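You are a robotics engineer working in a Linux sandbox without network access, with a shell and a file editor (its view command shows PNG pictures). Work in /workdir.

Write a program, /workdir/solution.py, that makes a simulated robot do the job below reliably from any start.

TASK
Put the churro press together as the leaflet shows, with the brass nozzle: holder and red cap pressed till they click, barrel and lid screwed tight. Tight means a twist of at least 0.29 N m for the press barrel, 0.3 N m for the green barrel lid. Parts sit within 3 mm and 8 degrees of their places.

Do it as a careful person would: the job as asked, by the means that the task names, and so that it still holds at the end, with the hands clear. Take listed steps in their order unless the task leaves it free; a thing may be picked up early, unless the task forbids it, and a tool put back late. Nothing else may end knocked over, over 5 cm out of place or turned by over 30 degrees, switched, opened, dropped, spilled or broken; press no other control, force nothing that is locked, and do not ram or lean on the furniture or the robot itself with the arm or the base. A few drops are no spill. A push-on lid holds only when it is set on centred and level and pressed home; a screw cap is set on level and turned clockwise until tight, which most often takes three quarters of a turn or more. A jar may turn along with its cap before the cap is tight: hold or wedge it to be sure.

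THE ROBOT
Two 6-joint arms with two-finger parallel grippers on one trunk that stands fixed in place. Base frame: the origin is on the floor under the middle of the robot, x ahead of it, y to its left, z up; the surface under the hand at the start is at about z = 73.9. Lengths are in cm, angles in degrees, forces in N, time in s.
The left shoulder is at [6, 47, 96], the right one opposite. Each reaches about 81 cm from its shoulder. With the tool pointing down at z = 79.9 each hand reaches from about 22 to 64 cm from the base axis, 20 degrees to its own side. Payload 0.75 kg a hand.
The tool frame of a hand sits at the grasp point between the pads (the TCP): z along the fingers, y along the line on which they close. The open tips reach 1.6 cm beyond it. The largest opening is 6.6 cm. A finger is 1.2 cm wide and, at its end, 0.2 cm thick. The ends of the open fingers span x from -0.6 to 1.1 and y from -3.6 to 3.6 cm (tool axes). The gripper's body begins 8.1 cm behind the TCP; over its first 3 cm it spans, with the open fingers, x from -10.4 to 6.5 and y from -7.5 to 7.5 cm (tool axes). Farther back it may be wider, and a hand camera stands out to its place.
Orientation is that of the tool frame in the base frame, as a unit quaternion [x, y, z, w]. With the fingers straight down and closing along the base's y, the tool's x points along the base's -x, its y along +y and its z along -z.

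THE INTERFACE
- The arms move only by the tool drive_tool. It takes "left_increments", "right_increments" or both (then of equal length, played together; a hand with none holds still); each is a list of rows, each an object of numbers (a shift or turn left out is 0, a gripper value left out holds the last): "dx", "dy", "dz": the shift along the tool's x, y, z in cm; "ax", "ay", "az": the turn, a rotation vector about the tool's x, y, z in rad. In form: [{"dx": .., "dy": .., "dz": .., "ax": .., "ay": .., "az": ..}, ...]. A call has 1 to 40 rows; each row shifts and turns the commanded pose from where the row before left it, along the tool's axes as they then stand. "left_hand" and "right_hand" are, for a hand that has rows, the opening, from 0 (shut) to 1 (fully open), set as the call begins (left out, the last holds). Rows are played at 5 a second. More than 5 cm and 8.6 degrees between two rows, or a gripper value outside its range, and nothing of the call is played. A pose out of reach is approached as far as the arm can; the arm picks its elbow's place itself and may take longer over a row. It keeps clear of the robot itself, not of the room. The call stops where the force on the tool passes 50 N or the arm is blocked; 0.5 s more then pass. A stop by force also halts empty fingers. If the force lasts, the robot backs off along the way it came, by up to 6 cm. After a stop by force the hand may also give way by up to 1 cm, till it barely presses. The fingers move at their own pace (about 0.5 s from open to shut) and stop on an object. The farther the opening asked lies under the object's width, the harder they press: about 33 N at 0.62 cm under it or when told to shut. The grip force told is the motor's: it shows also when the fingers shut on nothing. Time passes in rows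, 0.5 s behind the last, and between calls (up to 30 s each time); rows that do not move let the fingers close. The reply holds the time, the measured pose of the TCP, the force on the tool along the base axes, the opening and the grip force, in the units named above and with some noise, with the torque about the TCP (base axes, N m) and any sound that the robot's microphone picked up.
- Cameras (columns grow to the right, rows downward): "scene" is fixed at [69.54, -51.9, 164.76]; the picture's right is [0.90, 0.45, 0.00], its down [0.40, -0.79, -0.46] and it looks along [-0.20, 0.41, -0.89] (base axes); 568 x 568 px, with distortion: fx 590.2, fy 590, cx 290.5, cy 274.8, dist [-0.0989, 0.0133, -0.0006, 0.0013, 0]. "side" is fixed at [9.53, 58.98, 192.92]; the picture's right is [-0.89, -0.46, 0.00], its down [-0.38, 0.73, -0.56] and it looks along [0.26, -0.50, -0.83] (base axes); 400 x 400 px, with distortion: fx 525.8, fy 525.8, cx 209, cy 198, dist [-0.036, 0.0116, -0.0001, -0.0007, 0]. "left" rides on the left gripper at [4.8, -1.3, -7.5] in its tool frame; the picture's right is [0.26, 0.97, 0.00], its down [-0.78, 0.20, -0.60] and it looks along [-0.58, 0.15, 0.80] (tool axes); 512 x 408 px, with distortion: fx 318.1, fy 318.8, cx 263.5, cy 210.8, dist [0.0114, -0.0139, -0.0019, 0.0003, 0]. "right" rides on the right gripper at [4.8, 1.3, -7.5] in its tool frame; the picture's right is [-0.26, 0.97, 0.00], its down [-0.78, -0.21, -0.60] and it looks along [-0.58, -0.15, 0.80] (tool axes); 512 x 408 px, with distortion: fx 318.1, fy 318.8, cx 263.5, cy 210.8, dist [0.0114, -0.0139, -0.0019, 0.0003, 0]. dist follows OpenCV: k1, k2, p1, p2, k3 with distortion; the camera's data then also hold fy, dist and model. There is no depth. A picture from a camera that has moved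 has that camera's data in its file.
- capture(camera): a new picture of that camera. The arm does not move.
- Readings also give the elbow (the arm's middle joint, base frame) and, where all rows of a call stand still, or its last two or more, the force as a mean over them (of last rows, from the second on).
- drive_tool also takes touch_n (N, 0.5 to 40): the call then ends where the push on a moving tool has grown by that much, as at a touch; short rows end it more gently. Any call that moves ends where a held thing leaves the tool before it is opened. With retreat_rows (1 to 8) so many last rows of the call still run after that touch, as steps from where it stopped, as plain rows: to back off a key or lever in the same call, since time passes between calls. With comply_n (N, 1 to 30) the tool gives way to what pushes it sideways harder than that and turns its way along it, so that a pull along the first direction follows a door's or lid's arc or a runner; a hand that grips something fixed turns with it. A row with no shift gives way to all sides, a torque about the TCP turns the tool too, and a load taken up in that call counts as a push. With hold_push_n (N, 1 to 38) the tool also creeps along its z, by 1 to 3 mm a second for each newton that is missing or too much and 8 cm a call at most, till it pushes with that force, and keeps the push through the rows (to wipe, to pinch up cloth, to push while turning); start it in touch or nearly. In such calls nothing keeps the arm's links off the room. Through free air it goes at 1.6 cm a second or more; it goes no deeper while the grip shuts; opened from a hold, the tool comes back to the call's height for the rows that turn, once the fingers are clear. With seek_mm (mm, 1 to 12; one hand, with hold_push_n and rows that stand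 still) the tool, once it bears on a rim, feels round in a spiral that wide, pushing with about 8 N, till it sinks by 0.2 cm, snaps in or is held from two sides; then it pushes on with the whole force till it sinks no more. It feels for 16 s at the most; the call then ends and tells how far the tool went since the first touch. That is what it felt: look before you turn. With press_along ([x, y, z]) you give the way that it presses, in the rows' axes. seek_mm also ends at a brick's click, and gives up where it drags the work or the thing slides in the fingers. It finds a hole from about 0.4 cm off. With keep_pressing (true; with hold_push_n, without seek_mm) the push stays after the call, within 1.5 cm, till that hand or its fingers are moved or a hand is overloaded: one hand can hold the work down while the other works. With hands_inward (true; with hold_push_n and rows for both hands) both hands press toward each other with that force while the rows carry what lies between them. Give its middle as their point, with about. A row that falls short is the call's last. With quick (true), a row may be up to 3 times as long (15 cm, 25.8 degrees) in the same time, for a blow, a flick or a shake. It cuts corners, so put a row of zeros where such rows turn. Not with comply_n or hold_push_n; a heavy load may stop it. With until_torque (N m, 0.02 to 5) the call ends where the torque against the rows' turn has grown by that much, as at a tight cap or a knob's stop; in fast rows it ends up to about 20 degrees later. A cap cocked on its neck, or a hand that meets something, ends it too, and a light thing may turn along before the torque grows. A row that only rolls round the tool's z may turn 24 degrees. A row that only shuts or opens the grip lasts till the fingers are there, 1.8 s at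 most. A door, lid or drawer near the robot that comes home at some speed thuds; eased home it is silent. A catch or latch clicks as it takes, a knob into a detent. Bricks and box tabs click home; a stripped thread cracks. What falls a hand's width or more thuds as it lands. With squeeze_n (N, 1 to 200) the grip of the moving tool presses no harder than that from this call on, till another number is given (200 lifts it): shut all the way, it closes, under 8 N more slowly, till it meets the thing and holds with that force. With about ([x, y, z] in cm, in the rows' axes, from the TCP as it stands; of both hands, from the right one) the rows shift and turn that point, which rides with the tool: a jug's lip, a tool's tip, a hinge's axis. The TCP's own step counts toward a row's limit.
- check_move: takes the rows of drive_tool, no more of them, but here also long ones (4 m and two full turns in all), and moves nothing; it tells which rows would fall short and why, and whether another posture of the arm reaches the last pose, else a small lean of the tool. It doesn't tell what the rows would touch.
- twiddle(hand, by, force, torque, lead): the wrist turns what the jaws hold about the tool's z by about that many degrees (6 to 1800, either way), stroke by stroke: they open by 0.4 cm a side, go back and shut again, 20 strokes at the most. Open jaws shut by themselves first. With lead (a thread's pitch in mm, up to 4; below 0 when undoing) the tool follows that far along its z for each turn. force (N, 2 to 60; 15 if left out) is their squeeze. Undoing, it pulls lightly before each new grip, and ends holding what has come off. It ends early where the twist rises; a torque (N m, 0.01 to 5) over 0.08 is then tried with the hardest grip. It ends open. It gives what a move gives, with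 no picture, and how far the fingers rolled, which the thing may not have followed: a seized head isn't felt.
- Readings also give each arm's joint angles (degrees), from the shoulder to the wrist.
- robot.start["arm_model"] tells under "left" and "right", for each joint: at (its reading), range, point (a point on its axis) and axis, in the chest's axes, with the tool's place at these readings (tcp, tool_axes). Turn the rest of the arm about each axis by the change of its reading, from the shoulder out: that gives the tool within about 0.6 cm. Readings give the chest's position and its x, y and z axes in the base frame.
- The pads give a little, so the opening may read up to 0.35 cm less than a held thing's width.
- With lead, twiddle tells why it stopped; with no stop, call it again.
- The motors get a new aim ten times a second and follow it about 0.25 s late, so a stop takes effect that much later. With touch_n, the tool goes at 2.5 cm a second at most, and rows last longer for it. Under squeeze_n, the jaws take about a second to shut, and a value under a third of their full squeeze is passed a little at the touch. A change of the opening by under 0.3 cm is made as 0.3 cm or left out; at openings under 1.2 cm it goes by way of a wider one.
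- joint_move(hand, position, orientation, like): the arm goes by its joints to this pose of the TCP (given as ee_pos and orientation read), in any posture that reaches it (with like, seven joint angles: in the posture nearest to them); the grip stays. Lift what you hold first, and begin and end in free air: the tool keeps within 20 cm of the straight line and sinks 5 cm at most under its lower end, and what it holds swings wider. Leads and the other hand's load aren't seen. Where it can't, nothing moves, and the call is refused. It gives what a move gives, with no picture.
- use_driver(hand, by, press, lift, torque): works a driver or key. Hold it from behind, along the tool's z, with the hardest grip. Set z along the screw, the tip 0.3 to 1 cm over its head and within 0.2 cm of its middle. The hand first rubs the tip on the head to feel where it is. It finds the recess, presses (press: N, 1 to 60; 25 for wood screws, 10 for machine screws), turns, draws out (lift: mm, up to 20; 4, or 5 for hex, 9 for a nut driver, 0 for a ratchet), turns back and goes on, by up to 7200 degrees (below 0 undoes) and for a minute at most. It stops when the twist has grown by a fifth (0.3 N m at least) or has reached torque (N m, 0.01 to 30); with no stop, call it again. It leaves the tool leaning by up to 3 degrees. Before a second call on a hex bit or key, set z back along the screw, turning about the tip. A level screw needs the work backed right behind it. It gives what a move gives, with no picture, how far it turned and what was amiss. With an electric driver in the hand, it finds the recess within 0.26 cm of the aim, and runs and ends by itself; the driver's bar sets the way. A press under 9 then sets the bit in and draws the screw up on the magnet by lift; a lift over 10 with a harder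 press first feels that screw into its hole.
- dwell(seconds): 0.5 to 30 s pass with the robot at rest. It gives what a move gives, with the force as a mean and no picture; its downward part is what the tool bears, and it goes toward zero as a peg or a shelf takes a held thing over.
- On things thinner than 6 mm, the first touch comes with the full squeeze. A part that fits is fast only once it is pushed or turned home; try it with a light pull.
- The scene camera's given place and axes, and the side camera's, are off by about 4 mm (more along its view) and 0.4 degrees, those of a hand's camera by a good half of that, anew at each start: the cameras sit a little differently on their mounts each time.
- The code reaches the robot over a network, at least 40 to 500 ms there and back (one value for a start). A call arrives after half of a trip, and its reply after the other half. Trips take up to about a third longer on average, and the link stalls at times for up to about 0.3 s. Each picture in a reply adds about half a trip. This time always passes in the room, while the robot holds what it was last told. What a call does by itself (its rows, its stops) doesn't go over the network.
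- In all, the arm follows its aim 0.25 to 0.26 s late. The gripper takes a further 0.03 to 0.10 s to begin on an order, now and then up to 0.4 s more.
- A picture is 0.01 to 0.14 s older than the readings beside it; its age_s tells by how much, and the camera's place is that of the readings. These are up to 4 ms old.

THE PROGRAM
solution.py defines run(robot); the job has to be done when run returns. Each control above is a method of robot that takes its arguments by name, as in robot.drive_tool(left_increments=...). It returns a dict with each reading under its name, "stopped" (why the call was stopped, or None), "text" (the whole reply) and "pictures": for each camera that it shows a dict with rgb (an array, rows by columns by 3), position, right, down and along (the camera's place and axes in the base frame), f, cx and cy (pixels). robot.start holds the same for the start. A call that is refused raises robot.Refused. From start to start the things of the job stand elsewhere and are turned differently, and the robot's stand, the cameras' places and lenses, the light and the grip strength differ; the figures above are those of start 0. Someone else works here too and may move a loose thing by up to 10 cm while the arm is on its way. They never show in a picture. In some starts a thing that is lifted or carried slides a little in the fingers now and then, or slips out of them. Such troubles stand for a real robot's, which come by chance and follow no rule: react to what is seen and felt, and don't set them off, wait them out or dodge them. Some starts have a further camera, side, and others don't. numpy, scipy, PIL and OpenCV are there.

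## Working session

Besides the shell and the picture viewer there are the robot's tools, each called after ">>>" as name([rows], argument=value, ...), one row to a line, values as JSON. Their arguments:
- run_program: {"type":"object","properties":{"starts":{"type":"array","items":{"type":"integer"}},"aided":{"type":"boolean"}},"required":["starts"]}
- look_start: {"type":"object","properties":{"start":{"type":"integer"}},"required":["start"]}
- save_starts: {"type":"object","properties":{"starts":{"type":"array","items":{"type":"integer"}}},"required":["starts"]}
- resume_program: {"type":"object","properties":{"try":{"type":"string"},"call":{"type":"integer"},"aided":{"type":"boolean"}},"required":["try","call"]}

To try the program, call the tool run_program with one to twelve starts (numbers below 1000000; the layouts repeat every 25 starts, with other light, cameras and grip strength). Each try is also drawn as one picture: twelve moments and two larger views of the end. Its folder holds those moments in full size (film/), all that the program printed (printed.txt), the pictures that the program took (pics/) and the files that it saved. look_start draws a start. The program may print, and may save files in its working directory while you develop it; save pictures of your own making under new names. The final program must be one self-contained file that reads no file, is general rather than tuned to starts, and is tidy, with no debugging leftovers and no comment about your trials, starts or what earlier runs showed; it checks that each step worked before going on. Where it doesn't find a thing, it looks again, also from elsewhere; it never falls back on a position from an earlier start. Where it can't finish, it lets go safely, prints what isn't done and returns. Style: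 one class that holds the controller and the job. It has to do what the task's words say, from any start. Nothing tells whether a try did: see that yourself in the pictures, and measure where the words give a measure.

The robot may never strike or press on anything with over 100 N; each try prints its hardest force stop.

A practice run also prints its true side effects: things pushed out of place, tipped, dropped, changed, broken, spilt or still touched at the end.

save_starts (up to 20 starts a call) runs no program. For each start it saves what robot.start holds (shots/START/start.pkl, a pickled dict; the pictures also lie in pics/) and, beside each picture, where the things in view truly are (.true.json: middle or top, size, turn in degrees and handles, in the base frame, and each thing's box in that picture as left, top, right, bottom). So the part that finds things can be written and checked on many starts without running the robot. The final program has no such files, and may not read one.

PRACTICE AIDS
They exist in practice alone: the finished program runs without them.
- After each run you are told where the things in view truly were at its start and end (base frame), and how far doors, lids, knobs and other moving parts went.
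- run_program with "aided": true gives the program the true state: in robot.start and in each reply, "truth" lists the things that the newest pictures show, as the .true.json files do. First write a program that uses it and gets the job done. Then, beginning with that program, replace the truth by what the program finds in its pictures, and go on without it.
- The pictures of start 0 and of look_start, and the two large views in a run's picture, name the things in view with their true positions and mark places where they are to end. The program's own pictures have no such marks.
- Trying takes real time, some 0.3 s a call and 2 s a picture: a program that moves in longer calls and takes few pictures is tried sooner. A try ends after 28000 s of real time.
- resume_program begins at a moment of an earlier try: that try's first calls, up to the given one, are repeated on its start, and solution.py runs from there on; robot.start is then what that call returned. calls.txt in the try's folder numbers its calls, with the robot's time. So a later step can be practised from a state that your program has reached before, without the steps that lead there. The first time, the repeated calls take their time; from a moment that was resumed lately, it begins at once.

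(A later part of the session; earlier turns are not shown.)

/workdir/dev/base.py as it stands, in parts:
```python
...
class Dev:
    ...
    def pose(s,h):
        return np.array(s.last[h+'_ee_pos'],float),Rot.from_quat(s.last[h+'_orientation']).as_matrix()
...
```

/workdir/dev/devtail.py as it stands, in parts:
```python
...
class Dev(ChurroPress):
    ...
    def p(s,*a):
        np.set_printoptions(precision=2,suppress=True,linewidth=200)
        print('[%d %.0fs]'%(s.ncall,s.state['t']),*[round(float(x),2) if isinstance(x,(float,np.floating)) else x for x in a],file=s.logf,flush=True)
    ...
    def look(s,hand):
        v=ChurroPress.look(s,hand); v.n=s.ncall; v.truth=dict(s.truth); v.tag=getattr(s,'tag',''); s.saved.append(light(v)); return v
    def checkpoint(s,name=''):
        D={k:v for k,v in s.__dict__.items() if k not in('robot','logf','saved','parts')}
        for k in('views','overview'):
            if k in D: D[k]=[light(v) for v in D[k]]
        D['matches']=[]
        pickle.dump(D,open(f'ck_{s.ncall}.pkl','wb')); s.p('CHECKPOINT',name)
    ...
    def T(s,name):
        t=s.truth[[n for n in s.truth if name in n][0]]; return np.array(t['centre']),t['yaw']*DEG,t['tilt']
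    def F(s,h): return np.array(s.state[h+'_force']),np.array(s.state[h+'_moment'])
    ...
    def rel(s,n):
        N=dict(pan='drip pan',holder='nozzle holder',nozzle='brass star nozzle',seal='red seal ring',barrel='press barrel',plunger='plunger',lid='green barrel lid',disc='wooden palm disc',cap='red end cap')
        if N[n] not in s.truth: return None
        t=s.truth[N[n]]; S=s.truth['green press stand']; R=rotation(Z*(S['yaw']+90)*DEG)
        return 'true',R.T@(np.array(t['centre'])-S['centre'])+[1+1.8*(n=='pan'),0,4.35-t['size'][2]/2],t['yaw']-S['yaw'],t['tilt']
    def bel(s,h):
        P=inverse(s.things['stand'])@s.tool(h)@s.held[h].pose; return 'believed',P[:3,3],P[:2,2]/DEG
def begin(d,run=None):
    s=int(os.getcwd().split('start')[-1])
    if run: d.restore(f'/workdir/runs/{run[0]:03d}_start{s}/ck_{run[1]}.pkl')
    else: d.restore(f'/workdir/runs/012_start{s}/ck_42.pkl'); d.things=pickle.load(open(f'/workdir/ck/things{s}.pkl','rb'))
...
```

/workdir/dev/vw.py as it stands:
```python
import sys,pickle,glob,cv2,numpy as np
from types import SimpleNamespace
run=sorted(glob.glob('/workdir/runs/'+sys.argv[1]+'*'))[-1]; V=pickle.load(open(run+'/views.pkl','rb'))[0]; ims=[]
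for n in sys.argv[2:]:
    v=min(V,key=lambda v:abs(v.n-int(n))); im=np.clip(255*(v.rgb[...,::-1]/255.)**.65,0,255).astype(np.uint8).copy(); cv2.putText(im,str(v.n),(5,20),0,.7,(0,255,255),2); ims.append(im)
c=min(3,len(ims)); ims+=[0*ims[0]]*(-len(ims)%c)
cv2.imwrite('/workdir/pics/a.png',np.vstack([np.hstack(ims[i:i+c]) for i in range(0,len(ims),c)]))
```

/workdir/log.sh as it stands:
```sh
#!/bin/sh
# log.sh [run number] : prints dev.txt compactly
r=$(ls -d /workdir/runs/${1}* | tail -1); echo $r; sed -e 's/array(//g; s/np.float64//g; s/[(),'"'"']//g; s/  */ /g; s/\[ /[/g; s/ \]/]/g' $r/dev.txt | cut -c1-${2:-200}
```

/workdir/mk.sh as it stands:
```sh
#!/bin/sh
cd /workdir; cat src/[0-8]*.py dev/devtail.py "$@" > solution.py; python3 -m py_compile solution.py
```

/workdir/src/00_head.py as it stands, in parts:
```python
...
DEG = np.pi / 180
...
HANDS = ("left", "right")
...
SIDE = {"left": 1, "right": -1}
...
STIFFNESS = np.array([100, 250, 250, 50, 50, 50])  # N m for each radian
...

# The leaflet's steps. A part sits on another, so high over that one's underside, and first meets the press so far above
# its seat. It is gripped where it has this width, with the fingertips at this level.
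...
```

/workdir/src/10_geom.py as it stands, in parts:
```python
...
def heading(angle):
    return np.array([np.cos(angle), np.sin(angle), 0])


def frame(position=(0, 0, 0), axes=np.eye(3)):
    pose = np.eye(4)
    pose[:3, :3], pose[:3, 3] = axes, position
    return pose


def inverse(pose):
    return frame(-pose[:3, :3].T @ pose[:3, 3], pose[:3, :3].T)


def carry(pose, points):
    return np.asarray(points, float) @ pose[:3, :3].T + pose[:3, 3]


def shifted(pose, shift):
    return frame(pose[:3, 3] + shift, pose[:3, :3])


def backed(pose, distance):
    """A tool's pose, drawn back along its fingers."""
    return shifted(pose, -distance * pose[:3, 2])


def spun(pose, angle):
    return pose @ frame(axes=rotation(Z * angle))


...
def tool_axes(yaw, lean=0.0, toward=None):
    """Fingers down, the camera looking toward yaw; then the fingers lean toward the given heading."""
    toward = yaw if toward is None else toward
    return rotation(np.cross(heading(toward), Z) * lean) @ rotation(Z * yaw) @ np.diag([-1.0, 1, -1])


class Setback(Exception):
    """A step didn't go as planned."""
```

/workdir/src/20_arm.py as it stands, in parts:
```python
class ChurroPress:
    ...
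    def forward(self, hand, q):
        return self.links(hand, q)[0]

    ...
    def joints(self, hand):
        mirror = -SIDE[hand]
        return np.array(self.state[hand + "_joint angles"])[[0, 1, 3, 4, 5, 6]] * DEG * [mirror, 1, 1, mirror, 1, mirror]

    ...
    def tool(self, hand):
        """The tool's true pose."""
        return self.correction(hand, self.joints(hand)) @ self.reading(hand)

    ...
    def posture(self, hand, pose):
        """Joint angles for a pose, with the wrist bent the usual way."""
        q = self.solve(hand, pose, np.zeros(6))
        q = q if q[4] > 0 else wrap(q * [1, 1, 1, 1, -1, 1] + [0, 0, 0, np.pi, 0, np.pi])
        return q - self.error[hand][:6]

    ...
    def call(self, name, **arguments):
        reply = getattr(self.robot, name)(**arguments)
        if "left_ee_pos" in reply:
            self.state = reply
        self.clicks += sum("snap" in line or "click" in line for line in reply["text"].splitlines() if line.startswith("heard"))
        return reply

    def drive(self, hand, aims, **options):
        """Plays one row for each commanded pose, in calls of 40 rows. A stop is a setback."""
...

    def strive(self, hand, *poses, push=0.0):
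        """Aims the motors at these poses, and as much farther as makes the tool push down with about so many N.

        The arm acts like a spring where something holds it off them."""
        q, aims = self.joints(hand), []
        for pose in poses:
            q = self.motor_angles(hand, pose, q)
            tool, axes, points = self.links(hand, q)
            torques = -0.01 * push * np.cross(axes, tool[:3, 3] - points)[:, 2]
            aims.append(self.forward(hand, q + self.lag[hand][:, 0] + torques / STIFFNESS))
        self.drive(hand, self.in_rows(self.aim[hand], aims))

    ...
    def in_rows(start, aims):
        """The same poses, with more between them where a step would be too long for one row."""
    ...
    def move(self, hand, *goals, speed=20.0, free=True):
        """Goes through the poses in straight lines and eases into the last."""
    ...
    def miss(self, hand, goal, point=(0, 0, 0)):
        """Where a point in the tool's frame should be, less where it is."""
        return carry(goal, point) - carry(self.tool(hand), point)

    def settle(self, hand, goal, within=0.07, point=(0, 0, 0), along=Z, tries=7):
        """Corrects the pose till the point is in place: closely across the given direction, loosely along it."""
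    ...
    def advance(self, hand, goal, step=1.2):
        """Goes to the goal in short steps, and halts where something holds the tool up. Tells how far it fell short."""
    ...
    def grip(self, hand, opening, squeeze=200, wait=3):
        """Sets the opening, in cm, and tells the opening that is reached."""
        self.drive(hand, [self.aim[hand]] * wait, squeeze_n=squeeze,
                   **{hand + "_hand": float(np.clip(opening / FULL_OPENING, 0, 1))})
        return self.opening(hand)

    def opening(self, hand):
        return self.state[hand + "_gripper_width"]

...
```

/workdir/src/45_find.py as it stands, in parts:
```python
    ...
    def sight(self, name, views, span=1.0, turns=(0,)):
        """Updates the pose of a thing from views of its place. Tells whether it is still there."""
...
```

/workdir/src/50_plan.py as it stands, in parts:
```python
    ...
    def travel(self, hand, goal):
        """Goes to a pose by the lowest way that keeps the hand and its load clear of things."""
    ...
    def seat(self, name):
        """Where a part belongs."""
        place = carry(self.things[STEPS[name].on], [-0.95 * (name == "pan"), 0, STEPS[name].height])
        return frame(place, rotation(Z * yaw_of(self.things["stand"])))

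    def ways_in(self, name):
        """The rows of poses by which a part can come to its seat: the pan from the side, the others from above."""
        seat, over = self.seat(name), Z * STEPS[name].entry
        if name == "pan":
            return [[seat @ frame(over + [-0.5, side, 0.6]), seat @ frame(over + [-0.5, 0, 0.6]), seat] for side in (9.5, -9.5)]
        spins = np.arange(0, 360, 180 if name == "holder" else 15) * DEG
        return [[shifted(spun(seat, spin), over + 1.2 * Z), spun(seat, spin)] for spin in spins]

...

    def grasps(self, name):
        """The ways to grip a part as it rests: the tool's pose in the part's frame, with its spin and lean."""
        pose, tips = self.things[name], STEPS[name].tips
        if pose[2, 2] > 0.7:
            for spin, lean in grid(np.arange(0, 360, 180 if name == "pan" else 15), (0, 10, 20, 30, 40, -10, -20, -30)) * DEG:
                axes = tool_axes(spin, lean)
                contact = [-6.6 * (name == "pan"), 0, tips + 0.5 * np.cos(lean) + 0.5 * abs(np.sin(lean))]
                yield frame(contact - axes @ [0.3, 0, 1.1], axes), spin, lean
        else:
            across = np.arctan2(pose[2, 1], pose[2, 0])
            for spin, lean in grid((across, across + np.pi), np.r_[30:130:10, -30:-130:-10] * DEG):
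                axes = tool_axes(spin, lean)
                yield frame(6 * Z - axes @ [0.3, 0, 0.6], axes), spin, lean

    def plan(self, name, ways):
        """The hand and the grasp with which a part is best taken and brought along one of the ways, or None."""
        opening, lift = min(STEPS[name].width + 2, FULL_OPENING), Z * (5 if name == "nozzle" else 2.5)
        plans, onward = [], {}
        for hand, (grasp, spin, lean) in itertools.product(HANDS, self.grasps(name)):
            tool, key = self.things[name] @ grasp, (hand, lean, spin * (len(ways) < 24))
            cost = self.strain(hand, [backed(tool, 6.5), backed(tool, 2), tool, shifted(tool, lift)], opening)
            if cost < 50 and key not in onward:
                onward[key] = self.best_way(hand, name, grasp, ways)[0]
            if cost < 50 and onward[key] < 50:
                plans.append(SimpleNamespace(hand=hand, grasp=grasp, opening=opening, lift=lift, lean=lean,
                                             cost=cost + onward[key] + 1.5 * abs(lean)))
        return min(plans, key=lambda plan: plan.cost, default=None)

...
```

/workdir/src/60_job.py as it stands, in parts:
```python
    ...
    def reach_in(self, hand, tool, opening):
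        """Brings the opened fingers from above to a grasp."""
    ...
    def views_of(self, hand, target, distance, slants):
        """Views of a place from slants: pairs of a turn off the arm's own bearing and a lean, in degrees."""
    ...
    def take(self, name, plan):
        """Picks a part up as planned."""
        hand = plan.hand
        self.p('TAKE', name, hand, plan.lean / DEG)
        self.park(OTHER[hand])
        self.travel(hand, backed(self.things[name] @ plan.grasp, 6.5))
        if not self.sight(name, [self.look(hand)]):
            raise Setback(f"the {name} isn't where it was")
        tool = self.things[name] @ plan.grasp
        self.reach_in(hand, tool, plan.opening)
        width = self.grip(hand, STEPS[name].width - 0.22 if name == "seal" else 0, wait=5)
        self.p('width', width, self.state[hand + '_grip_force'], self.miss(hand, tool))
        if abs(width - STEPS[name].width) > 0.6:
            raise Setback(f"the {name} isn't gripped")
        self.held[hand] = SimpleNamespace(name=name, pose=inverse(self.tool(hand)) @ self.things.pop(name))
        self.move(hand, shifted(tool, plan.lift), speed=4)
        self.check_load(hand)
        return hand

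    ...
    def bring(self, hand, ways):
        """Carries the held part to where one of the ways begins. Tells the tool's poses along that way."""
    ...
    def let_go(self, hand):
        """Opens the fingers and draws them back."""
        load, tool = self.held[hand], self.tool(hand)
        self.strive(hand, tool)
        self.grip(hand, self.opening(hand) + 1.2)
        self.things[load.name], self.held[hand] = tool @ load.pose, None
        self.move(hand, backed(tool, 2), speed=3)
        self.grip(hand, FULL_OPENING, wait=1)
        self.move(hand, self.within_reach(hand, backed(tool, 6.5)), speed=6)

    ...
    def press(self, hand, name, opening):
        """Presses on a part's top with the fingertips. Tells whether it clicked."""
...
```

>>> resume_program(try="020_start22", call=256, aided=true)

```text
start 22: the program ran to its end; ended at 492 s after 50 calls; force stops 0; side effects: none; picture: runs/021_start22/film.png
truly, at the start (base frame, cm): green press stand middle [49.3, 13.4, 79.3], turned -81.0 degrees; drip pan middle [48.7, 44.2, 77.0], turned -88.0 degrees; brass star nozzle middle [56.8, 30.6, 78.0], turned 49.0 degrees; red seal ring middle [40.3, 38.8, 76.0], turned -88.0 degrees; plunger middle [54.5, -13.5, 82.4], turned -33.0 degrees; wooden palm disc middle [58.0, -20.4, 76.4], turned -81.0 degrees; nozzle holder middle [41.8, -3.4, 77.3], turned 53.0 degrees; press barrel middle [52.8, -7.6, 78.3], turned -120.0 degrees; green barrel lid middle [46.2, -16.0, 76.6], turned 78.0 degrees; red end cap middle [44.0, -25.8, 76.4], turned 178.0 degrees; plain steel nozzle middle [44.4, 30.7, 78.1], turned -88.0 degrees; nozzle tray middle [47.2, 37.3, 77.3], turned -88.0 degrees; plunger tray middle [51.2, -12.5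, 75.6], turned -81.0 degrees; churro press leaflet middle [76.7, 16.4, 88.2], turned -91.0 degrees
truly, at the end (base frame, cm): green press stand middle [29.9, -0.3, 79.3], turned -91.0 degrees; drip pan middle [26.1, -0.2, 78.0], turned -91.0 degrees; brass star nozzle middle [28.8, -0.3, 83.7], turned 1.0 degrees; red seal ring middle [28.9, -0.3, 85.6], turned 141.0 degrees; plunger middle [54.6, -13.6, 82.4], turned -33.0 degrees; wooden palm disc middle [58.1, -20.5, 76.4], turned -82.0 degrees; nozzle holder middle [28.9, -0.3, 83.5], turned 88.0 degrees; press barrel middle [28.8, -0.3, 90.4], turned 62.0 degrees; green barrel lid middle [46.3, -16.0, 76.6], turned 78.0 degrees; red end cap middle [44.0, -25.8, 76.4], turned 178.0 degrees; plunger tray middle [51.4, -12.6, 75.6], turned -82.0 degrees; plain steel nozzle middle [44.4, 30.7, 78.1], turned -88.0 degrees; nozzle tray middle [47.2, 37.3, 77.3], turned -88.0 degrees
```

```bash
cd /workdir && ./log.sh "" 220
```

```text
/workdir/runs/021_start22
[256 397s] 8.66 [-21.199746746797047 [0.87 -0.49] -24.08319343567571 [1. 0.01] -26.944348510649498 [0.86 0.51] -29.016567779958976 [0.49 0.87] -29.744601763852454 [-0.01 1.] -28.933374344283266 [-0.51 0.86] -26.800253253
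[256 397s] TAKE barrel right -120.0
[259 420s] sight barrel 0.63 0.28 0.73 [0.19 0.02 -0.] [0.87 -0.49 -0.05]
[266 430s] width 4.82 32.6 [-0.07 0.03 0.09]
[268 431s] load barrel 0.55 0.26 0.74 [-4.92 0.07 -2.57] [0.01 0.04 -0.06] [0.16 -0.11 0.]
[268 431s] bring 0.14
[270 440s] load barrel 0.52 0.26 0.65 [-5.12 -0.03 -2.46] [-0.2 -0.1 0.12] [0.83 -1.17 0.]
[274 445s] 0.04
[279 452s] [28.5 -24. 77.7] 2.5830872929516078 92
[279 452s] CHECKPOINT 
[279 452s] TAKE barrel right -90.0
[281 454s] sight barrel 0.66 0.34 0.65 [-0.52 -0.13 -0.22] [-0.5 -0.87 -0.02]
[288 464s] width 4.76 33.7 [-0. 0.02 0.14]
[290 466s] load barrel 0.57 0.34 0.7 [-5.96 -0.04 0.47] [-0.24 -0.01 0.03] [0.02 -0.84 -0.]
[290 466s] bring 0.43
[293 477s] load barrel 0.63 0.32 0.7 [-5.82 -0.01 0.49] [0.15 0.03 0.01] [0.01 0.26 -0.]
[295 479s] true [-0.1 -0.02 11.6] 153.0 1 believed [0. 0.03 11.47] [0.17 -0.15]
[295 479s] CHECKPOINT 
[296 481s] 1.8 -0.07 believed [0.01 -0. 10.6] [0.09 -0.09] [-5.4 -6.3 1.8] [-0.18 0.02 0.02] true [-0.1 -0.12 10.7] 153.0 1
[297 482s] 1.2 0.02 believed [-0.01 -0. 10.09] [0.13 -0.02] [-6.5 -6.4 3.3] [0.11 0.18 -0.02] true [-0.1 -0.12 10.1] 153.0 1
[298 483s] 0.6 0.15 believed [0.02 0.02 9.62] [0.06 0.02] [-6.8 -6.6 4.4] [-0.31 0.08 -0.12] true [-0.1 -0.02 9.7] 153.0 0
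[299 484s] 0.3 0.45 believed [-0. 0.06 9.62] [0.22 -0.35] [-6.3 -7. 6.8] [-0.35 0.2 -0.06] true [-0.1 -0.02 9.7] 153.0 0
[300 484s] CHECKPOINT 
[306 492s] sight barrel 0.64 0.36 0.73 [-0.02 0.01 0.06] [0. -0.01 1.]
[306 492s] true [-0.1 -0.02 9.7] 153.0 0 [-0.02 0.07 9.69]
[306 492s] CHECKPOINT 
```

```bash
cd /workdir && cat > dev/e19.py <<'E'
def experiment(d):
    begin(d,(21,306)); h='right'; n='barrel'
    c=carry(d.things['stand'],(9.7+10.3)*Z)
    def at(q6):
        P=frame(c,tool_axes(0)); return spun(P,q6*DEG-d.posture(h,P)[5])
    d.travel(h,backed(at(-150),5)); d.look(h); d.reach_in(h,at(-150),6.6)
    for a in (-130,-110,-130,-150):
        d.move(h,at(a)); d.p('free',a,d.F(h),d.joints(h)/DEG)
    d.checkpoint()
    d.p(d.grip(h,0,wait=5),d.F(h),d.rel(n))
    for stroke in range(3):
      for a in range(-135,151,15):
        d.strive(h,at(a-7.5),at(a),push=6)
        if a%45==0: d.look(h)
        d.p(a,d.joints(h)[5]/DEG,d.miss(h,at(a)),d.F(h),*((d.rel(n),d.T('stand')[1]/DEG) if a%45==0 else ()))
        if abs(d.F(h)[1][2])>.7: break
      d.look(h); d.p(d.rel(n),d.T('stand'));  d.checkpoint()
      if abs(d.F(h)[1][2])>.7 or abs(d.T('stand')[1]/DEG+91)>5: break
      d.strive(h,d.tool(h)); d.grip(h,6.6); d.move(h,at(0),at(-150)); d.settle(h,at(-150)); d.grip(h,0,wait=5)
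E
./mk.sh dev/e19.py
```

```text
(no output)
```

>>> resume_program(try="021_start22", call=306, aided=true)

```text
start 22: the program ran to its end; ended at 651 s after 126 calls; force stops 0; side effects: cp barrel is still touched; picture: runs/022_start22/film.png
truly, at the start (base frame, cm): green press stand middle [49.3, 13.4, 79.3], turned -81.0 degrees; drip pan middle [48.7, 44.2, 77.0], turned -88.0 degrees; brass star nozzle middle [56.8, 30.6, 78.0], turned 49.0 degrees; red seal ring middle [40.3, 38.8, 76.0], turned -88.0 degrees; plunger middle [54.5, -13.5, 82.4], turned -33.0 degrees; wooden palm disc middle [58.0, -20.4, 76.4], turned -81.0 degrees; nozzle holder middle [41.8, -3.4, 77.3], turned 53.0 degrees; press barrel middle [52.8, -7.6, 78.3], turned -120.0 degrees; green barrel lid middle [46.2, -16.0, 76.6], turned 78.0 degrees; red end cap middle [44.0, -25.8, 76.4], turned 178.0 degrees; plain steel nozzle middle [44.4, 30.7, 78.1], turned -88.0 degrees; nozzle tray middle [47.2, 37.3, 77.3], turned -88.0 degrees; plunger tray middle [51.2, -12.5, 75.6], turned -81.0 degrees; churro press leaflet middle [76.7, 16.4, 88.2], turned -91.0 degrees
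truly, at the end (base frame, cm): green press stand middle [29.9, -0.3, 79.3], turned -91.0 degrees; drip pan middle [26.1, -0.2, 78.0], turned -91.0 degrees; brass star nozzle middle [28.9, -0.3, 83.7], turned 1.0 degrees; red seal ring middle [28.9, -0.3, 85.6], turned 140.0 degrees; plunger middle [54.6, -13.6, 82.4], turned -33.0 degrees; wooden palm disc middle [58.1, -20.5, 76.4], turned -82.0 degrees; nozzle holder middle [28.9, -0.3, 83.5], turned 88.0 degrees; press barrel middle [28.9, -0.3, 89.9], turned -115.0 degrees; green barrel lid middle [46.3, -16.0, 76.6], turned 78.0 degrees; red end cap middle [44.0, -25.8, 76.4], turned 178.0 degrees; plain steel nozzle middle [44.4, 30.7, 78.1], turned -88.0 degrees; plunger tray middle [51.4, -12.6, 75.6], turned -82.0 degrees; nozzle tray middle [47.2, 37.3, 77.3], turned -88.0 degrees
```

```bash
cd /workdir && ./log.sh "" 220
```

```text
/workdir/runs/022_start22
[315 518s] free -130 [7. 13.4 1.8] [-0.12 -0.03 0.12] [63.7 34.9 59.2 0.1 86.4 -129.6]
[316 519s] free -110 [-1.4 -3.9 -4.4] [0.08 -0.1 0.11] [63.7 35. 59. 0.2 86.7 -110.1]
[317 521s] free -130 [2.2 5.9 0.1] [-0.08 0.08 -0.13] [63.7 35. 59.6 0.2 86.2 -130.3]
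[318 523s] free -150 [-4.3 -5.6 -3.2] [-0.01 -0.01 -0.13] [63.7 35. 58.6 0.2 86.8 -150.]
[318 523s] CHECKPOINT 
[319 525s] 4.82 [-3.4 -5.7 -4.2] [0.08 0.04 -0.09] true [-0.1 -0.02 9.9] 153.0 1
[321 526s] -135 -135.5 [-0.1 -0.09 -0.31] [1.1 2.8 7.6] [0.14 -0.08 0.16] true [-0.1 -0.02 9.7] 139.0 1 -91.0
[322 527s] -120 -120.7 [-0.11 -0.04 -0.28] [1.1 4.2 11.9] [-0.21 0.03 0.22]
[323 528s] -105 -105.3 [-0.15 0.01 -0.27] [4.7 6.5 11.8] [-0.27 0.02 0.07]
[325 530s] -90 -90.7 [-0.18 0.07 -0.26] [3.5 6.6 11.8] [-0.2 -0.03 0.18] true [-0.1 -0.02 9.6] 94.0 0 -91.0
[326 531s] -75 -75.7 [-0.16 0.13 -0.23] [-0.2 -1.8 8.1] [-0.01 -0.14 0.16]
[327 532s] -60 -60.6 [-0.13 0.17 -0.21] [3.4 6. 12.5] [-0.32 0.21 0.19]
[329 533s] -45 -45.6 [-0.14 0.17 -0.21] [2.2 2.8 10.7] [-0.28 0.28 0.13] true [0. -0.02 9.6] 50.0 0 -91.0
[330 534s] -30 -30.6 [-0.11 0.17 -0.2] [-1.2 -2.5 7.2] [0.05 0.06 0.14]
[331 535s] -15 -15.4 [-0.09 0.17 -0.2] [0.9 -0.1 8.3] [-0.13 0.11 0.19]
[333 536s] 0 -0.6 [-0.03 0.18 -0.18] [0.2 -1. 6.4] [-0.17 0.08 0.15] true [0. -0.02 9.6] 5.0 0 -91.0
[334 538s] 15 14.3 [-0.01 0.15 -0.17] [3. 4.3 10.4] [-0.23 0.09 0.18]
[335 539s] 30 29.5 [0.03 0.12 -0.17] [2.6 5.1 10.5] [-0.25 0.07 0.19]
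[337 540s] 45 44.5 [0.06 0.09 -0.16] [-2.4 -6.5 4.5] [0.05 0.15 0.16] true [0. -0.02 9.6] -40.0 0 -91.0
[338 541s] 60 59.4 [0.05 0.03 -0.13] [-0.2 -0.7 9.] [-0.26 0.1 0.17]
[339 542s] 75 74.5 [0.06 0.01 -0.12] [-4.9 -8.2 2.6] [-0.03 0.05 0.16]
[341 543s] 90 89.6 [0.03 -0.02 -0.11] [-2.8 -3.9 2.7] [-0.08 0.18 0.14] true [0. -0.02 9.5] -85.0 0 -91.0
[342 544s] 105 104.3 [0.01 -0.09 -0.12] [-5.4 -9.4 2.3] [0.36 -0.24 0.13]
[343 545s] 120 119.4 [-0.01 -0.1 -0.1] [-2.7 -6.9 1.] [0.06 -0.1 0.18]
[345 546s] 135 134.4 [-0.04 -0.1 -0.09] [-1.9 -6. 1.7] [-0.02 -0.12 0.18] true [0. -0.12 9.5] 231.0 0 -91.0
[346 547s] 150 149.4 [-0.06 -0.09 -0.09] [-0.3 -1.2 3.8] [-0.06 -0.11 0.18]
[347 547s] true [0. -0.12 9.5] 216.0 0 [29.9 -0.3 79.3] -1.5882496193148399 0
[347 547s] CHECKPOINT 
[361 570s] -135 -135.7 [-0.1 -0.06 0.07] [5.2 9.9 9.4] [-0.09 0.1 0.15] true [-0.1 -0.02 9.5] 201.0 1 -91.0
[362 571s] -120 -120.7 [-0.11 -0.05 0.08] [2.2 2.1 4.2] [0.19 0.03 0.15]
[363 572s] -105 -105.7 [-0.13 -0.04 0.08] [1.3 2.6 5.] [0.25 -0.02 0.14]
[365 574s] -90 -90.9 [-0.14 -0.01 0.09] [-1.1 -1.5 4.] [0.39 -0.22 0.17] true [0. -0.02 9.5] 156.0 0 -91.0
[366 575s] -75 -75.5 [-0.14 0.03 0.1] [-1.4 -3.5 2.] [0.1 -0.06 0.13]
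[367 576s] -60 -60.8 [-0.14 0.05 0.11] [-1.2 -3.6 1.8] [0.06 -0.07 0.16]
[369 577s] -45 -45.6 [-0.13 0.05 0.12] [-1.8 -4. 2.3] [0.06 -0.07 0.14] true [0. -0.02 9.4] 111.0 0 -91.0
[370 578s] -30 -30.7 [-0.12 0.06 0.13] [-2.1 -3.7 2.2] [-0.01 -0.07 0.19]
[371 579s] -15 -15.7 [-0.11 0.07 0.14] [-1. -3.9 2.3] [-0.02 -0.07 0.16]
[373 580s] 0 -0.7 [-0.1 0.06 0.15] [0.2 -2.2 2.2] [0.02 -0.08 0.15] true [0. -0.02 9.4] 66.0 0 -91.0
[374 582s] 15 14.3 [-0.07 0.09 0.16] [-2.4 -5.7 0.3] [0.13 -0.1 0.17]
[375 583s] 30 29.3 [-0.07 0.09 0.17] [-3.2 -6.4 0.4] [0.1 -0.11 0.17]
[377 584s] 45 44.1 [-0.08 0.08 0.18] [4.5 7.2 7.8] [-0.42 0.01 0.17] true [0. -0.02 9.4] 21.0 0 -91.0
[378 585s] 60 59.3 [-0.08 0.07 0.2] [3.7 7.8 6.5] [-0.52 0.03 0.17]
[379 586s] 75 74.2 [-0.06 0.08 0.21] [4. 7.3 9.6] [-0.39 0.13 0.16]
[381 587s] 90 89.4 [-0.04 0.08 0.23] [-1.5 -3.5 0.] [-0.16 -0.03 0.15] true [0. -0.12 9.4] -24.0 0 -91.0
[382 588s] 105 104.4 [-0.02 0.07 0.23] [-1.5 -4.7 1.3] [-0.11 0.02 0.15]
[383 589s] 120 119.3 [-0.01 0.07 0.24] [-2.6 -4.9 0.5] [-0.1 0.03 0.19]
[385 590s] 135 134.2 [-0.01 0.07 0.24] [1.6 1.9 1.4] [-0.2 0.1 0.16] true [0. -0.12 9.4] -69.0 0 -91.0
[386 592s] 150 149.3 [0. 0.07 0.25] [-1.6 -2.7 1.4] [-0.13 0.07 0.19]
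[387 592s] true [-0.1 -0.12 9.3] -84.0 1 [29.9 -0.3 79.3] -1.5882496193148399 0
[387 592s] CHECKPOINT 
[399 613s] -135 -135.7 [-0.01 0.04 0.09] [-5. -11.1 -0.1] [0.28 -0.03 0.15] true [-0.1 -0.02 9.3] 261.0 0 -91.0
[400 614s] -120 -120.7 [-0.01 0.03 0.1] [-0.8 -4.4 1.] [0.18 0.01 0.19]
[401 615s] -105 -106.0 [-0.01 0.02 0.11] [-1.8 -3.4 0.7] [0.17 -0.02 0.15]
[403 616s] -90 -90.7 [-0.01 0.01 0.12] [-5.8 -10.3 -0.2] [0.37 -0.06 0.16] true [-0.1 -0.02 9.3] 216.0 1 -91.0
[404 617s] -75 -75.8 [-0.02 0.01 0.13] [-2.6 -4.7 0.6] [0.25 -0.01 0.16]
[405 618s] -60 -60.9 [-0.05 0. 0.14] [-1.8 -3.9 1.4] [0.3 -0.1 0.17]
[407 619s] -45 -45.9 [-0.06 0.01 0.14] [-4.3 -9.6 0.5] [0.31 -0.16 0.16] true [-0.1 -0.02 9.3] 171.0 0 -91.0
[408 621s] -30 -30.9 [-0.06 0.02 0.15] [-5.4 -10.8 0.2] [0.24 -0.2 0.17]
[409 622s] -15 -15.7 [-0.05 0.02 0.16] [-4.8 -10.6 0.3] [0.23 -0.17 0.14]
[411 623s] 0 -0.9 [-0.05 0.02 0.17] [-1.7 -2.8 0.6] [0.17 -0.14 0.17] true [-0.1 -0.02 9.3] 126.0 0 -91.0
[412 624s] 15 14.1 [-0.04 0.03 0.18] [1.4 2.9 6.9] [-0.29 -0.01 0.22]
[413 625s] 30 29.3 [-0.03 0.03 0.19] [-1.7 -4. 0.8] [0.18 0. 0.18]
[415 626s] 45 44.2 [-0.03 0.01 0.2] [-1.4 -2.8 0.9] [0.27 0.02 0.19] true [-0.1 -0.02 9.2] 81.0 0 -91.0
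[416 627s] 60 59.0 [-0.02 -0.01 0.2] [-2.9 -4.9 -0.6] [0.28 -0.03 0.17]
[417 628s] 75 74.3 [-0.01 -0.01 0.21] [-5.8 -12.7 -0.4] [0.54 -0.19 0.21]
[419 630s] 90 89.2 [-0.02 -0.03 0.21] [-3.8 -10.4 0.8] [0.38 -0.15 0.19] true [-0.1 -0.02 9.2] 36.0 0 -91.0
[420 631s] 105 104.3 [-0.03 -0.03 0.22] [-3.3 -5.6 0.1] [0.28 -0.09 0.15]
[421 632s] 120 119.2 [-0.04 -0.04 0.23] [-2.6 -5.6 0.3] [0.11 -0.1 0.17]
[423 633s] 135 134.2 [-0.05 -0.04 0.24] [-2.8 -5. 0.5] [0.1 -0.11 0.14] true [0. -0.02 9.2] -9.0 0 -91.0
[424 634s] 150 149.1 [-0.06 -0.04 0.25] [-2.6 -6.2 0.8] [0.16 -0.08 0.1]
[425 634s] true [0. -0.02 9.2] -24.0 0 [29.9 -0.3 79.3] -1.5882496193148399 0
[425 634s] CHECKPOINT 
```

```bash
cd /workdir && cat > dev/e20.py <<'E'
def experiment(d):
    begin(d,(22,425)); h='right'; n='barrel'
    c=carry(d.things['stand'],(9.2+10.3)*Z)
    def at(q6):
        P=frame(c,tool_axes(0)); return spun(P,q6*DEG-d.posture(h,P)[5])
    for stroke in range(4):
      d.strive(h,d.tool(h)); d.grip(h,6.6); d.move(h,at(0),at(-150)); d.settle(h,at(-150),tries=2); d.grip(h,0,wait=5); d.checkpoint()
      L=[]
      for a in range(-135,151,15):
        d.strive(h,at(a-7.5),at(a),push=6)
        m=d.F(h)[1][2]; L.append((a,round(a-d.joints(h)[5]/DEG,1),m))
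        if m>.25: d.look(h); d.p(L[-1],d.rel(n),d.T('stand')[1]/DEG,d.T('holder')[1]/DEG)
        if m>.9 or abs(d.T('stand')[1]/DEG+91)>5: break
      d.look(h); d.p(np.array(L)[:,2]); d.p(d.rel(n),d.T('stand'));  d.checkpoint()
      if m>.9 or abs(d.T('stand')[1]/DEG+91)>5: break
E
./mk.sh dev/e20.py
```

```text
(no output)
```

>>> resume_program(try="022_start22", call=425, aided=true)

```text
start 22: the program ran to its end; ended at 696 s after 43 calls; force stops 0; side effects: none; picture: runs/023_start22/film.png
truly, at the start (base frame, cm): green press stand middle [49.3, 13.4, 79.3], turned -81.0 degrees; drip pan middle [48.7, 44.2, 77.0], turned -88.0 degrees; brass star nozzle middle [56.8, 30.6, 78.0], turned 49.0 degrees; red seal ring middle [40.3, 38.8, 76.0], turned -88.0 degrees; plunger middle [54.5, -13.5, 82.4], turned -33.0 degrees; wooden palm disc middle [58.0, -20.4, 76.4], turned -81.0 degrees; nozzle holder middle [41.8, -3.4, 77.3], turned 53.0 degrees; press barrel middle [52.8, -7.6, 78.3], turned -120.0 degrees; green barrel lid middle [46.2, -16.0, 76.6], turned 78.0 degrees; red end cap middle [44.0, -25.8, 76.4], turned 178.0 degrees; plain steel nozzle middle [44.4, 30.7, 78.1], turned -88.0 degrees; nozzle tray middle [47.2, 37.3, 77.3], turned -88.0 degrees; plunger tray middle [51.2, -12.5, 75.6], turned -81.0 degrees; churro press leaflet middle [76.7, 16.4, 88.2], turned -91.0 degrees
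truly, at the end (base frame, cm): green press stand middle [29.9, -0.3, 79.3], turned -91.0 degrees; drip pan middle [26.1, -0.1, 78.0], turned -91.0 degrees; plunger middle [54.6, -13.6, 82.4], turned -33.0 degrees; wooden palm disc middle [58.1, -20.5, 76.4], turned -82.0 degrees; nozzle holder middle [28.7, -0.1, 84.3], turned 88.0 degrees; press barrel middle [27.4, 1.2, 90.2], turned -71.0 degrees; green barrel lid middle [46.3, -16.0, 76.6], turned 78.0 degrees; red end cap middle [44.0, -25.8, 76.4], turned 178.0 degrees; plunger tray middle [51.4, -12.6, 75.6], turned -82.0 degrees; plain steel nozzle middle [44.4, 30.7, 78.1], turned -88.0 degrees; nozzle tray middle [47.2, 37.3, 77.3], turned -88.0 degrees
Traceback (most recent call last):
  File "solution.py", line 1220, in run
    try: experiment(d)
         ~~~~~~~~~~^^^
  File "solution.py", line 1232, in experiment
    d.strive(h,at(a-7.5),at(a),push=6)
    ~~~~~~~~^^^^^^^^^^^^^^^^^^^^^^^^^^
  File "solution.py", line 422, in strive
    self.drive(hand, self.in_rows(self.aim[hand], aims))
    ~~~~~~~~~~^^^^^^^^^^^^^^^^^^^^^^^^^^^^^^^^^^^^^^^^^^
  File "solution.py", line 376, in drive
    raise Setback(f"the {hand} arm {stopped}")
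<run_path>.Setback: the right arm stopped in row 2 (right hand): the held thing left the tool; the commanded pose is now the measured one
```

```bash
cd /workdir && ./log.sh "" 220
```

```text
/workdir/runs/023_start22
[431 651s] CHECKPOINT 
[452 672s] [0.18 0.2 0.15 0.19 0.14 0.16 0.18 0.12 0.18 0.12 0.17 0.18 0.14 0.18 0.16 0.13 0.15 0.18 0.14 0.16]
[452 672s] true [0. -0.02 9.] 37.0 0 [29.9 -0.3 79.3] -1.5882496193148399 0
[452 672s] CHECKPOINT 
[457 687s] CHECKPOINT 
[459 688s] -135 1.5 0.43 true [0. -0.02 9.] 24.0 0 -91.0 88.0
[461 689s] -120 1.8 0.66 true [0. -0.02 9.] 21.0 0 -91.0 88.0
[463 690s] -105 1.4 0.38 true [-0.1 -0.02 9.] 19.0 0 -91.0 88.0
[465 692s] -90 0.7 0.3 true [-0.2 -0.02 9.] 20.0 1 -91.0 88.0
[467 694s] -75 0.9 0.33 true [-0.3 0.18 9.1] 20.0 2 -91.0 88.0
[468 696s] >> drive_tool {} [heard: pop stopped in row 2 right hand: the held thing left the tool; the commanded pose is now the measured one]
[468 696s] Traceback most recent call last:
 File "solution.py" line 1220 in run
 try: experimentd
 ~~~~~~~~~~^^^
 File "solution.py" line 1232 in experiment
 d.strivehata-7.5atapush=6
 ~~~~~~~~^^^^^^^^^^^^^^^^^^^^^^^^^^
 File "solution.py" line 422 in strive
 self.drivehand self.in_rowsself.aim[hand] aims
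 ~~~~~~~~~~^^^^^^^^^^^^^^^^^^^^^^^^^^^^^^^^^^^^^^^^^^
 File "solution.py" line 376 in drive
 raise Setbackf"the {hand} arm {stopped}"
<run_path>.Setback: the right arm stopped in row 2 right hand: the held thing left the tool; the commanded pose is now the measured one
```

```bash
cd /workdir && python3 - <<'E'
import re
def sub(f,a,b,n=1):
    s=open(f).read(); assert a in s,(f,a); open(f,'w').write(s.replace(a,b,n))
s=open('src/00_head.py').read()
s=s[:s.index("# The leaflet's steps")]+'''# The leaflet's steps. A part sits on another, so high over that one's underside. So far above its seat it first meets
# the press, and so far above it it is let go. It is gripped where it has this width, with the fingertips at this level.
Step = namedtuple("Step", "on height entry rest width tips")
STEPS = dict(
    pan=Step("stand", 1.62, 0.75, 0, 2.0, 0.9),
    holder=Step("stand", 6.87, 1.83, 0.9, 4.8, 2.0),
    nozzle=Step("holder", -0.45, 3.85, 0, 3.6, 4.0),
    seal=Step("holder", 3.4, 0.85, 0.45, 0.45, 0.47),
    barrel=Step("holder", 2.15, 2.1, 0.67, 4.9, 8.5),
    plunger=Step("barrel", 2.15, 9.35, 0, 1.2, 9.6),
    lid=Step("barrel", 10.2, 5.65, 0.5, 5.75, 0.25),
    disc=Step("plunger", 11.3, 2.4, 0, 5.6, 0.25),
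    cap=Step("plunger", 12.9, 0.8, 0.3, 2.2, 0.25))
'''
open('src/00_head.py','w').write(s)
f='src/50_plan.py'
sub(f,'''        return [[shifted(spun(seat, spin), over + 1.2 * Z), spun(seat, spin)] for spin in spins]''',
'''        return [[shifted(spun(seat, spin), up) for up in (over + 1.2 * Z, STEPS[name].rest * Z)] for spin in spins]''')
sub(f,'def grasps(self, name):','def grasps(self, hand, name):')
sub(f,'''yield frame(contact - axes @ [0.3, 0, 1.1], axes), spin, lean''','''yield frame(contact - axes @ [0.3, -2.12 * SIDE[hand] * (name == "seal"), 1.1], axes), spin, lean''')
sub(f,'''in itertools.product(HANDS, self.grasps(name)):''','''in ((hand, choice) for hand in HANDS for choice in self.grasps(hand, name)):''')
f='src/20_arm.py'
sub(f,'''                raise Setback(f"the {hand} arm {stopped}")''','''                if "until_torque" in options and "torque" in stopped:
                    return True
                raise Setback(f"the {hand} arm {stopped}")''')
sub(f,'def strive(self, hand, *poses, push=0.0):','def strive(self, hand, *poses, push=0.0, **options):')
sub(f,'''            aims.append(self.forward(hand, q + self.lag[hand][:, 0] + torques / STIFFNESS))
        self.drive(hand, self.in_rows(self.aim[hand], aims))''','''            aims.append(self.forward(hand, q + self.lag[hand][:, 0] + torques / STIFFNESS))
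        return self.drive(hand, self.in_rows(self.aim[hand], aims), **options)''')
f='src/60_job.py'
sub(f,'STEPS[name].width - 0.22 if name == "seal" else 0','0')
sub(f,'self.grip(hand, self.opening(hand) + 1.2)','self.grip(hand, self.opening(hand) + 0.85)')
open(f,'a').write('''
    def lower(self, hand, goal):
        """Lowers the load into the press. Where it is held up, it is lifted a little and tried beside that place."""
        load = self.held[hand]
        height = STEPS[load.name].entry - STEPS[load.name].rest
        rings = [radius * heading(2 * np.pi * (k * stride % count) / count)
                 for radius, count, stride in ((0, 1, 1), (0.13, 5, 2), (0.26, 11, 4)) for k in range(count)]
        for aside in rings:
            over = shifted(goal, aside + (height + 0.4) * Z)
            self.move(hand, over, speed=3)
            self.settle(hand, over, 0.04, load.pose[:3, 3])
            self.p('over', aside, *self.bel(hand))
            height = self.advance(hand, shifted(goal, aside - 0.15 * Z)) - 0.15
            self.look(hand)
            self.p('lower', height, *self.bel(hand), *self.F(hand), self.rel(load.name))
            if height < 0.25:
                return
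        raise Setback(f"the {load.name} doesn't go in")

    def twist(self, hand):
        """The torque against a clockwise turn, as the mean of three readings."""
        return np.mean([self.call("dwell", seconds=0.5)[hand + "_moment"][2] for _ in range(3)])
''')
E
cat > dev/e21.py <<'E'
def experiment(d):
    begin(d,(23,457)); h='right'; n='barrel'
    c=carry(d.things['stand'],(9.0+10.3)*Z)
    def at(q6):
        P=frame(c,tool_axes(0)); return spun(P,q6*DEG-d.posture(h,P)[5])
    try: d.p(d.strive(h,*[at(a) for a in range(-150,0,6)],push=6,until_torque=.15))
    except Setback as e: d.p(e)
    d.look(h); d.p(d.joints(h)/DEG,d.F(h),d.rel(n)); d.p(d.twist(h))
    d.strive(h,d.tool(h)); d.grip(h,6.6); d.move(h,at(-20)); d.move(h,at(0)); d.p('free',d.twist(h),d.miss(h,at(0))); d.look(h); d.p(d.rel(n)); d.grip(h,0,wait=5)
    for a in np.arange(1.5,13,1.5):
        d.strive(h,at(a),push=3); m=d.F(h)[1][2]; t=d.twist(h); d.look(h); d.p(a,d.joints(h)[5]/DEG,m,t,d.rel(n))
    d.strive(h,d.tool(h)); d.grip(h,6.6); d.move(h,backed(d.tool(h),6)); d.things[n]=d.seat(n)
    d.sight(n,d.views_of(h,c,16,((-60,0),(60,0)))); d.p(d.rel(n),(inverse(d.things['stand'])@d.things[n])[:3,3]); d.checkpoint()
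    for n in ('plunger','lid'):
        h=d.take(n,d.plan(n,d.ways_in(n))); W=d.bring(h,d.ways_in(n)); d.checkpoint(); d.lower(h,W[-1]); d.let_go(h)
        d.sight(n,d.views_of(h,c+2*Z,16,((-60,0),(60,0)))); d.p(d.rel(n),(inverse(d.things['stand'])@d.things[n])[:3,3]); d.checkpoint()
E
./mk.sh dev/e21.py
```

```text
(no output)
```

>>> resume_program(try="023_start22", call=457, aided=true)

```text
start 22: the program ran to its end; ended at 737 s after 45 calls; force stops 0; side effects: cp barrel is still touched; picture: runs/024_start22/film.png
truly, at the start (base frame, cm): green press stand middle [49.3, 13.4, 79.3], turned -81.0 degrees; drip pan middle [48.7, 44.2, 77.0], turned -88.0 degrees; brass star nozzle middle [56.8, 30.6, 78.0], turned 49.0 degrees; red seal ring middle [40.3, 38.8, 76.0], turned -88.0 degrees; plunger middle [54.5, -13.5, 82.4], turned -33.0 degrees; wooden palm disc middle [58.0, -20.4, 76.4], turned -81.0 degrees; nozzle holder middle [41.8, -3.4, 77.3], turned 53.0 degrees; press barrel middle [52.8, -7.6, 78.3], turned -120.0 degrees; green barrel lid middle [46.2, -16.0, 76.6], turned 78.0 degrees; red end cap middle [44.0, -25.8, 76.4], turned 178.0 degrees; plain steel nozzle middle [44.4, 30.7, 78.1], turned -88.0 degrees; nozzle tray middle [47.2, 37.3, 77.3], turned -88.0 degrees; plunger tray middle [51.2, -12.5, 75.6], turned -81.0 degrees; churro press leaflet middle [76.7, 16.4, 88.2], turned -91.0 degrees
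truly, at the end (base frame, cm): green press stand middle [29.9, -0.3, 79.3], turned -91.0 degrees; drip pan middle [26.1, -0.2, 78.0], turned -91.0 degrees; plunger middle [54.6, -13.6, 82.4], turned -33.0 degrees; wooden palm disc middle [58.1, -20.5, 76.4], turned -82.0 degrees; nozzle holder middle [28.9, -0.1, 84.4], turned 90.0 degrees; press barrel middle [29.9, 1.4, 90.3], turned -71.0 degrees; green barrel lid middle [46.3, -16.0, 76.6], turned 78.0 degrees; red end cap middle [44.0, -25.8, 76.4], turned 178.0 degrees; plunger tray middle [51.4, -12.6, 75.6], turned -82.0 degrees; plain steel nozzle middle [44.4, 30.7, 78.1], turned -88.0 degrees; nozzle tray middle [47.2, 37.3, 77.3], turned -88.0 degrees
Traceback (most recent call last):
  File "solution.py", line 1244, in run
    try: experiment(d)
         ~~~~~~~~~~^^^
  File "solution.py", line 1257, in experiment
    d.strive(h,at(a),push=3); m=d.F(h)[1][2]; t=d.twist(h); d.look(h); d.p(a,d.joints(h)[5]/DEG,m,t,d.rel(n))
    ~~~~~~~~^^^^^^^^^^^^^^^^
  File "solution.py", line 424, in strive
    return self.drive(hand, self.in_rows(self.aim[hand], aims), **options)
           ~~~~~~~~~~^^^^^^^^^^^^^^^^^^^^^^^^^^^^^^^^^^^^^^^^^^^^^^^^^^^^^
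  File "solution.py", line 378, in drive
    raise Setback(f"the {hand} arm {stopped}")
<run_path>.Setback: the right arm stopped in row 1 (right hand): the held thing left the tool; the commanded pose is now the measured one
```

```bash
cd /workdir && ./log.sh "" 260
```

```text
/workdir/runs/024_start22
[458 693s] >> drive_tool {until_torque: 0.15} [stopped in row 15 right hand: the held thing left the tool; the commanded pose is now the measured one]
[458 693s] the right arm stopped in row 15 right hand: the held thing left the tool; the commanded pose is now the measured one
[459 693s] [61.4 34.8 60.8 -1.4 85.7 -67.9] [-2.1 -6.1 -1.2] [0.02 0.06 0.] true [-0.41 0.68 9.3] 21.0 6
[462 697s] -0.03
[469 707s] free 0.11 [-0.01 -0. -0.12]
[470 707s] true [-0.21 0.68 9.5] 22.0 5
[476 713s] 1.5 0.5 0.3 0.27 true [0.19 0.59 9.6] 22.0 5
[481 718s] 3.0 2.0 0.39 0.32 true [0.19 0.59 9.6] 22.0 5
[486 722s] 4.5 3.4 0.45 0.33 true [0.19 0.69 9.6] 21.0 5
[491 727s] 6.0 5.0 0.48 0.39 true [0.19 0.69 9.6] 20.0 5
[496 731s] 7.5 6.0 0.5 0.44 true [0.19 0.69 9.6] 20.0 6
[501 735s] 9.0 7.8 0.53 0.42 true [0.19 0.69 9.6] 19.0 6
[502 737s] >> drive_tool {} [heard: pop stopped in row 1 right hand: the held thing left the tool; the commanded pose is now the measured one]
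[502 737s] Traceback most recent call last:
 File "solution.py" line 1244 in run
 try: experimentd
 ~~~~~~~~~~^^^
 File "solution.py" line 1257 in experiment
 d.strivehatapush=3; m=d.Fh[1][2]; t=d.twisth; d.lookh; d.pad.jointsh[5]/DEGmtd.reln
 ~~~~~~~~^^^^^^^^^^^^^^^^
 File "solution.py" line 424 in strive
 return self.drivehand self.in_rowsself.aim[hand] aims **options
 ~~~~~~~~~~^^^^^^^^^^^^^^^^^^^^^^^^^^^^^^^^^^^^^^^^^^^^^^^^^^^^^
 File "solution.py" line 378 in drive
 raise Setbackf"the {hand} arm {stopped}"
<run_path>.Setback: the right arm stopped in row 1 right hand: the held thing left the tool; the commanded pose is now the measured one
```

```bash
cd /workdir && python3 dev/vw.py 023 452 459 461 463 465 467 && cp pics/a.png pics/b.png && python3 dev/vw.py 024 459 470 501 && python3 -c "
import cv2,numpy as np
a=cv2.imread('pics/a.png');b=cv2.imread('pics/b.png');cv2.imwrite('pics/a.png',cv2.resize(np.vstack([b,a]),None,fx=.85,fy=.85,interpolation=cv2.INTER_AREA))"
```

```text
(no output)
```

View /workdir/pics/a.png

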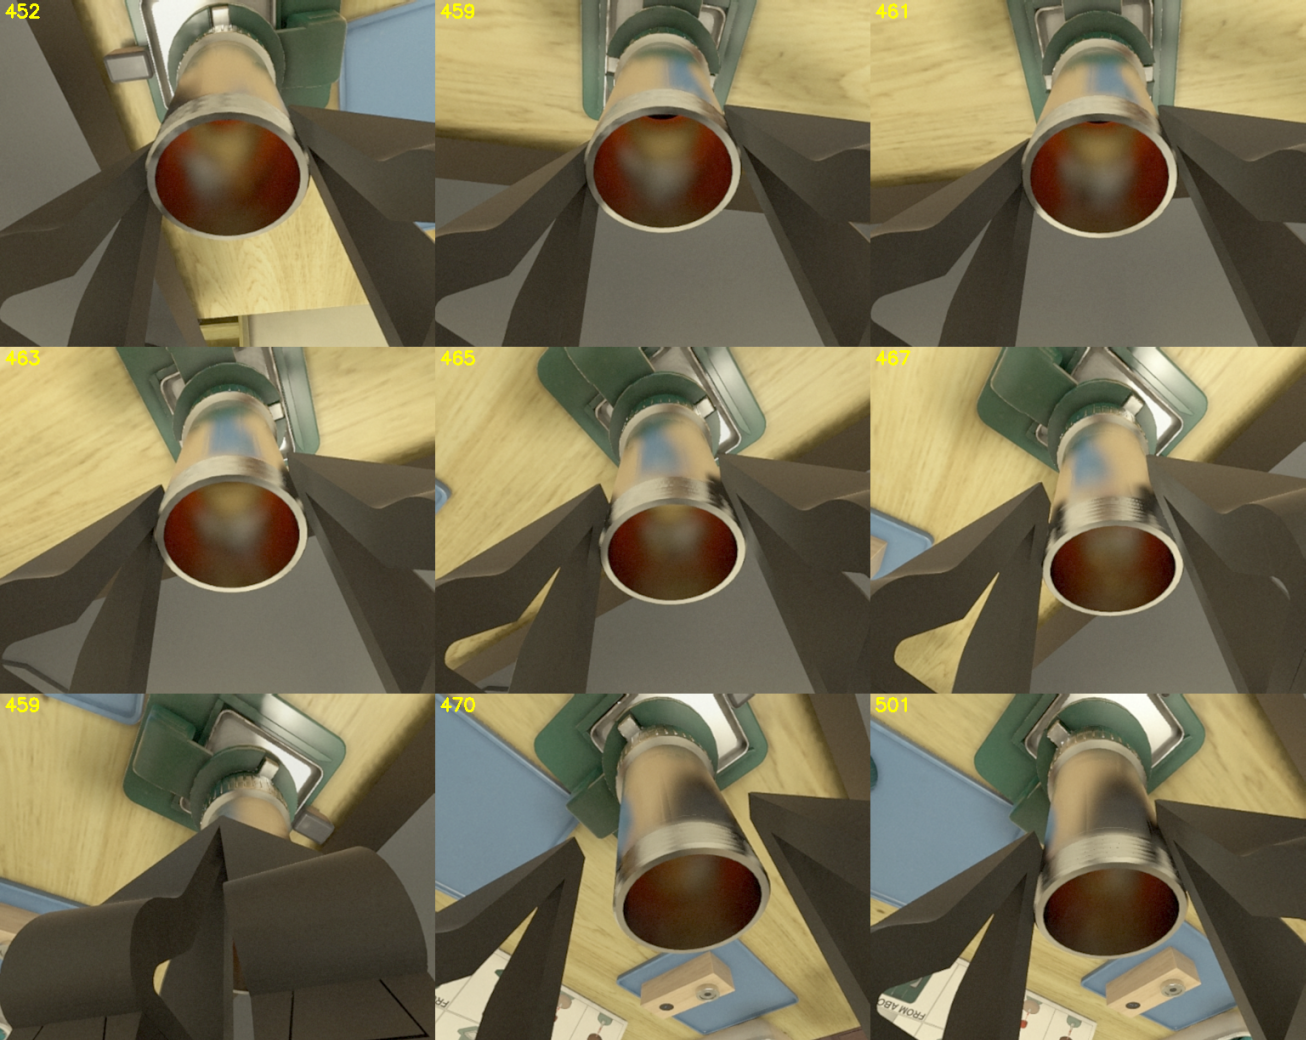

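```bash
cd /workdir && cat > dev/e22.py <<'E'
def experiment(d):
    begin(d,(22,425)); h='right'; n='barrel'
    c=carry(d.things['stand'],(9.1+10.3)*Z)
    def at(q6,z=0):
        P=frame(c+z*Z,tool_axes(0)); return spun(P,q6*DEG-d.posture(h,P)[5])@frame([-.35,0,0])
    def regrip(a):
        d.strive(h,d.tool(h)); d.grip(h,6.6); d.move(h,at(0),at(a)); d.settle(h,at(a),.05); d.grip(h,0,wait=5)
    regrip(-150)
    for a in range(-120,151,30):
        d.move(h,at(a-15,-.3),at(a,-.3),speed=2,free=False); d.p(a,d.miss(h,at(a)),*d.F(h))
    d.look(h); d.p(d.rel(n)); regrip(0); d.checkpoint()
    for a in [*range(3,31,3),*range(40,91,10)]:
        d.move(h,at(a,-.3),speed=2,free=False); m=d.F(h); d.look(h); d.p(a,d.joints(h)[5]/DEG,*m,d.opening(h),d.rel(n))
        if d.rel(n)[-1]>1: break
E
./mk.sh dev/e22.py
```

```text
(no output)
```

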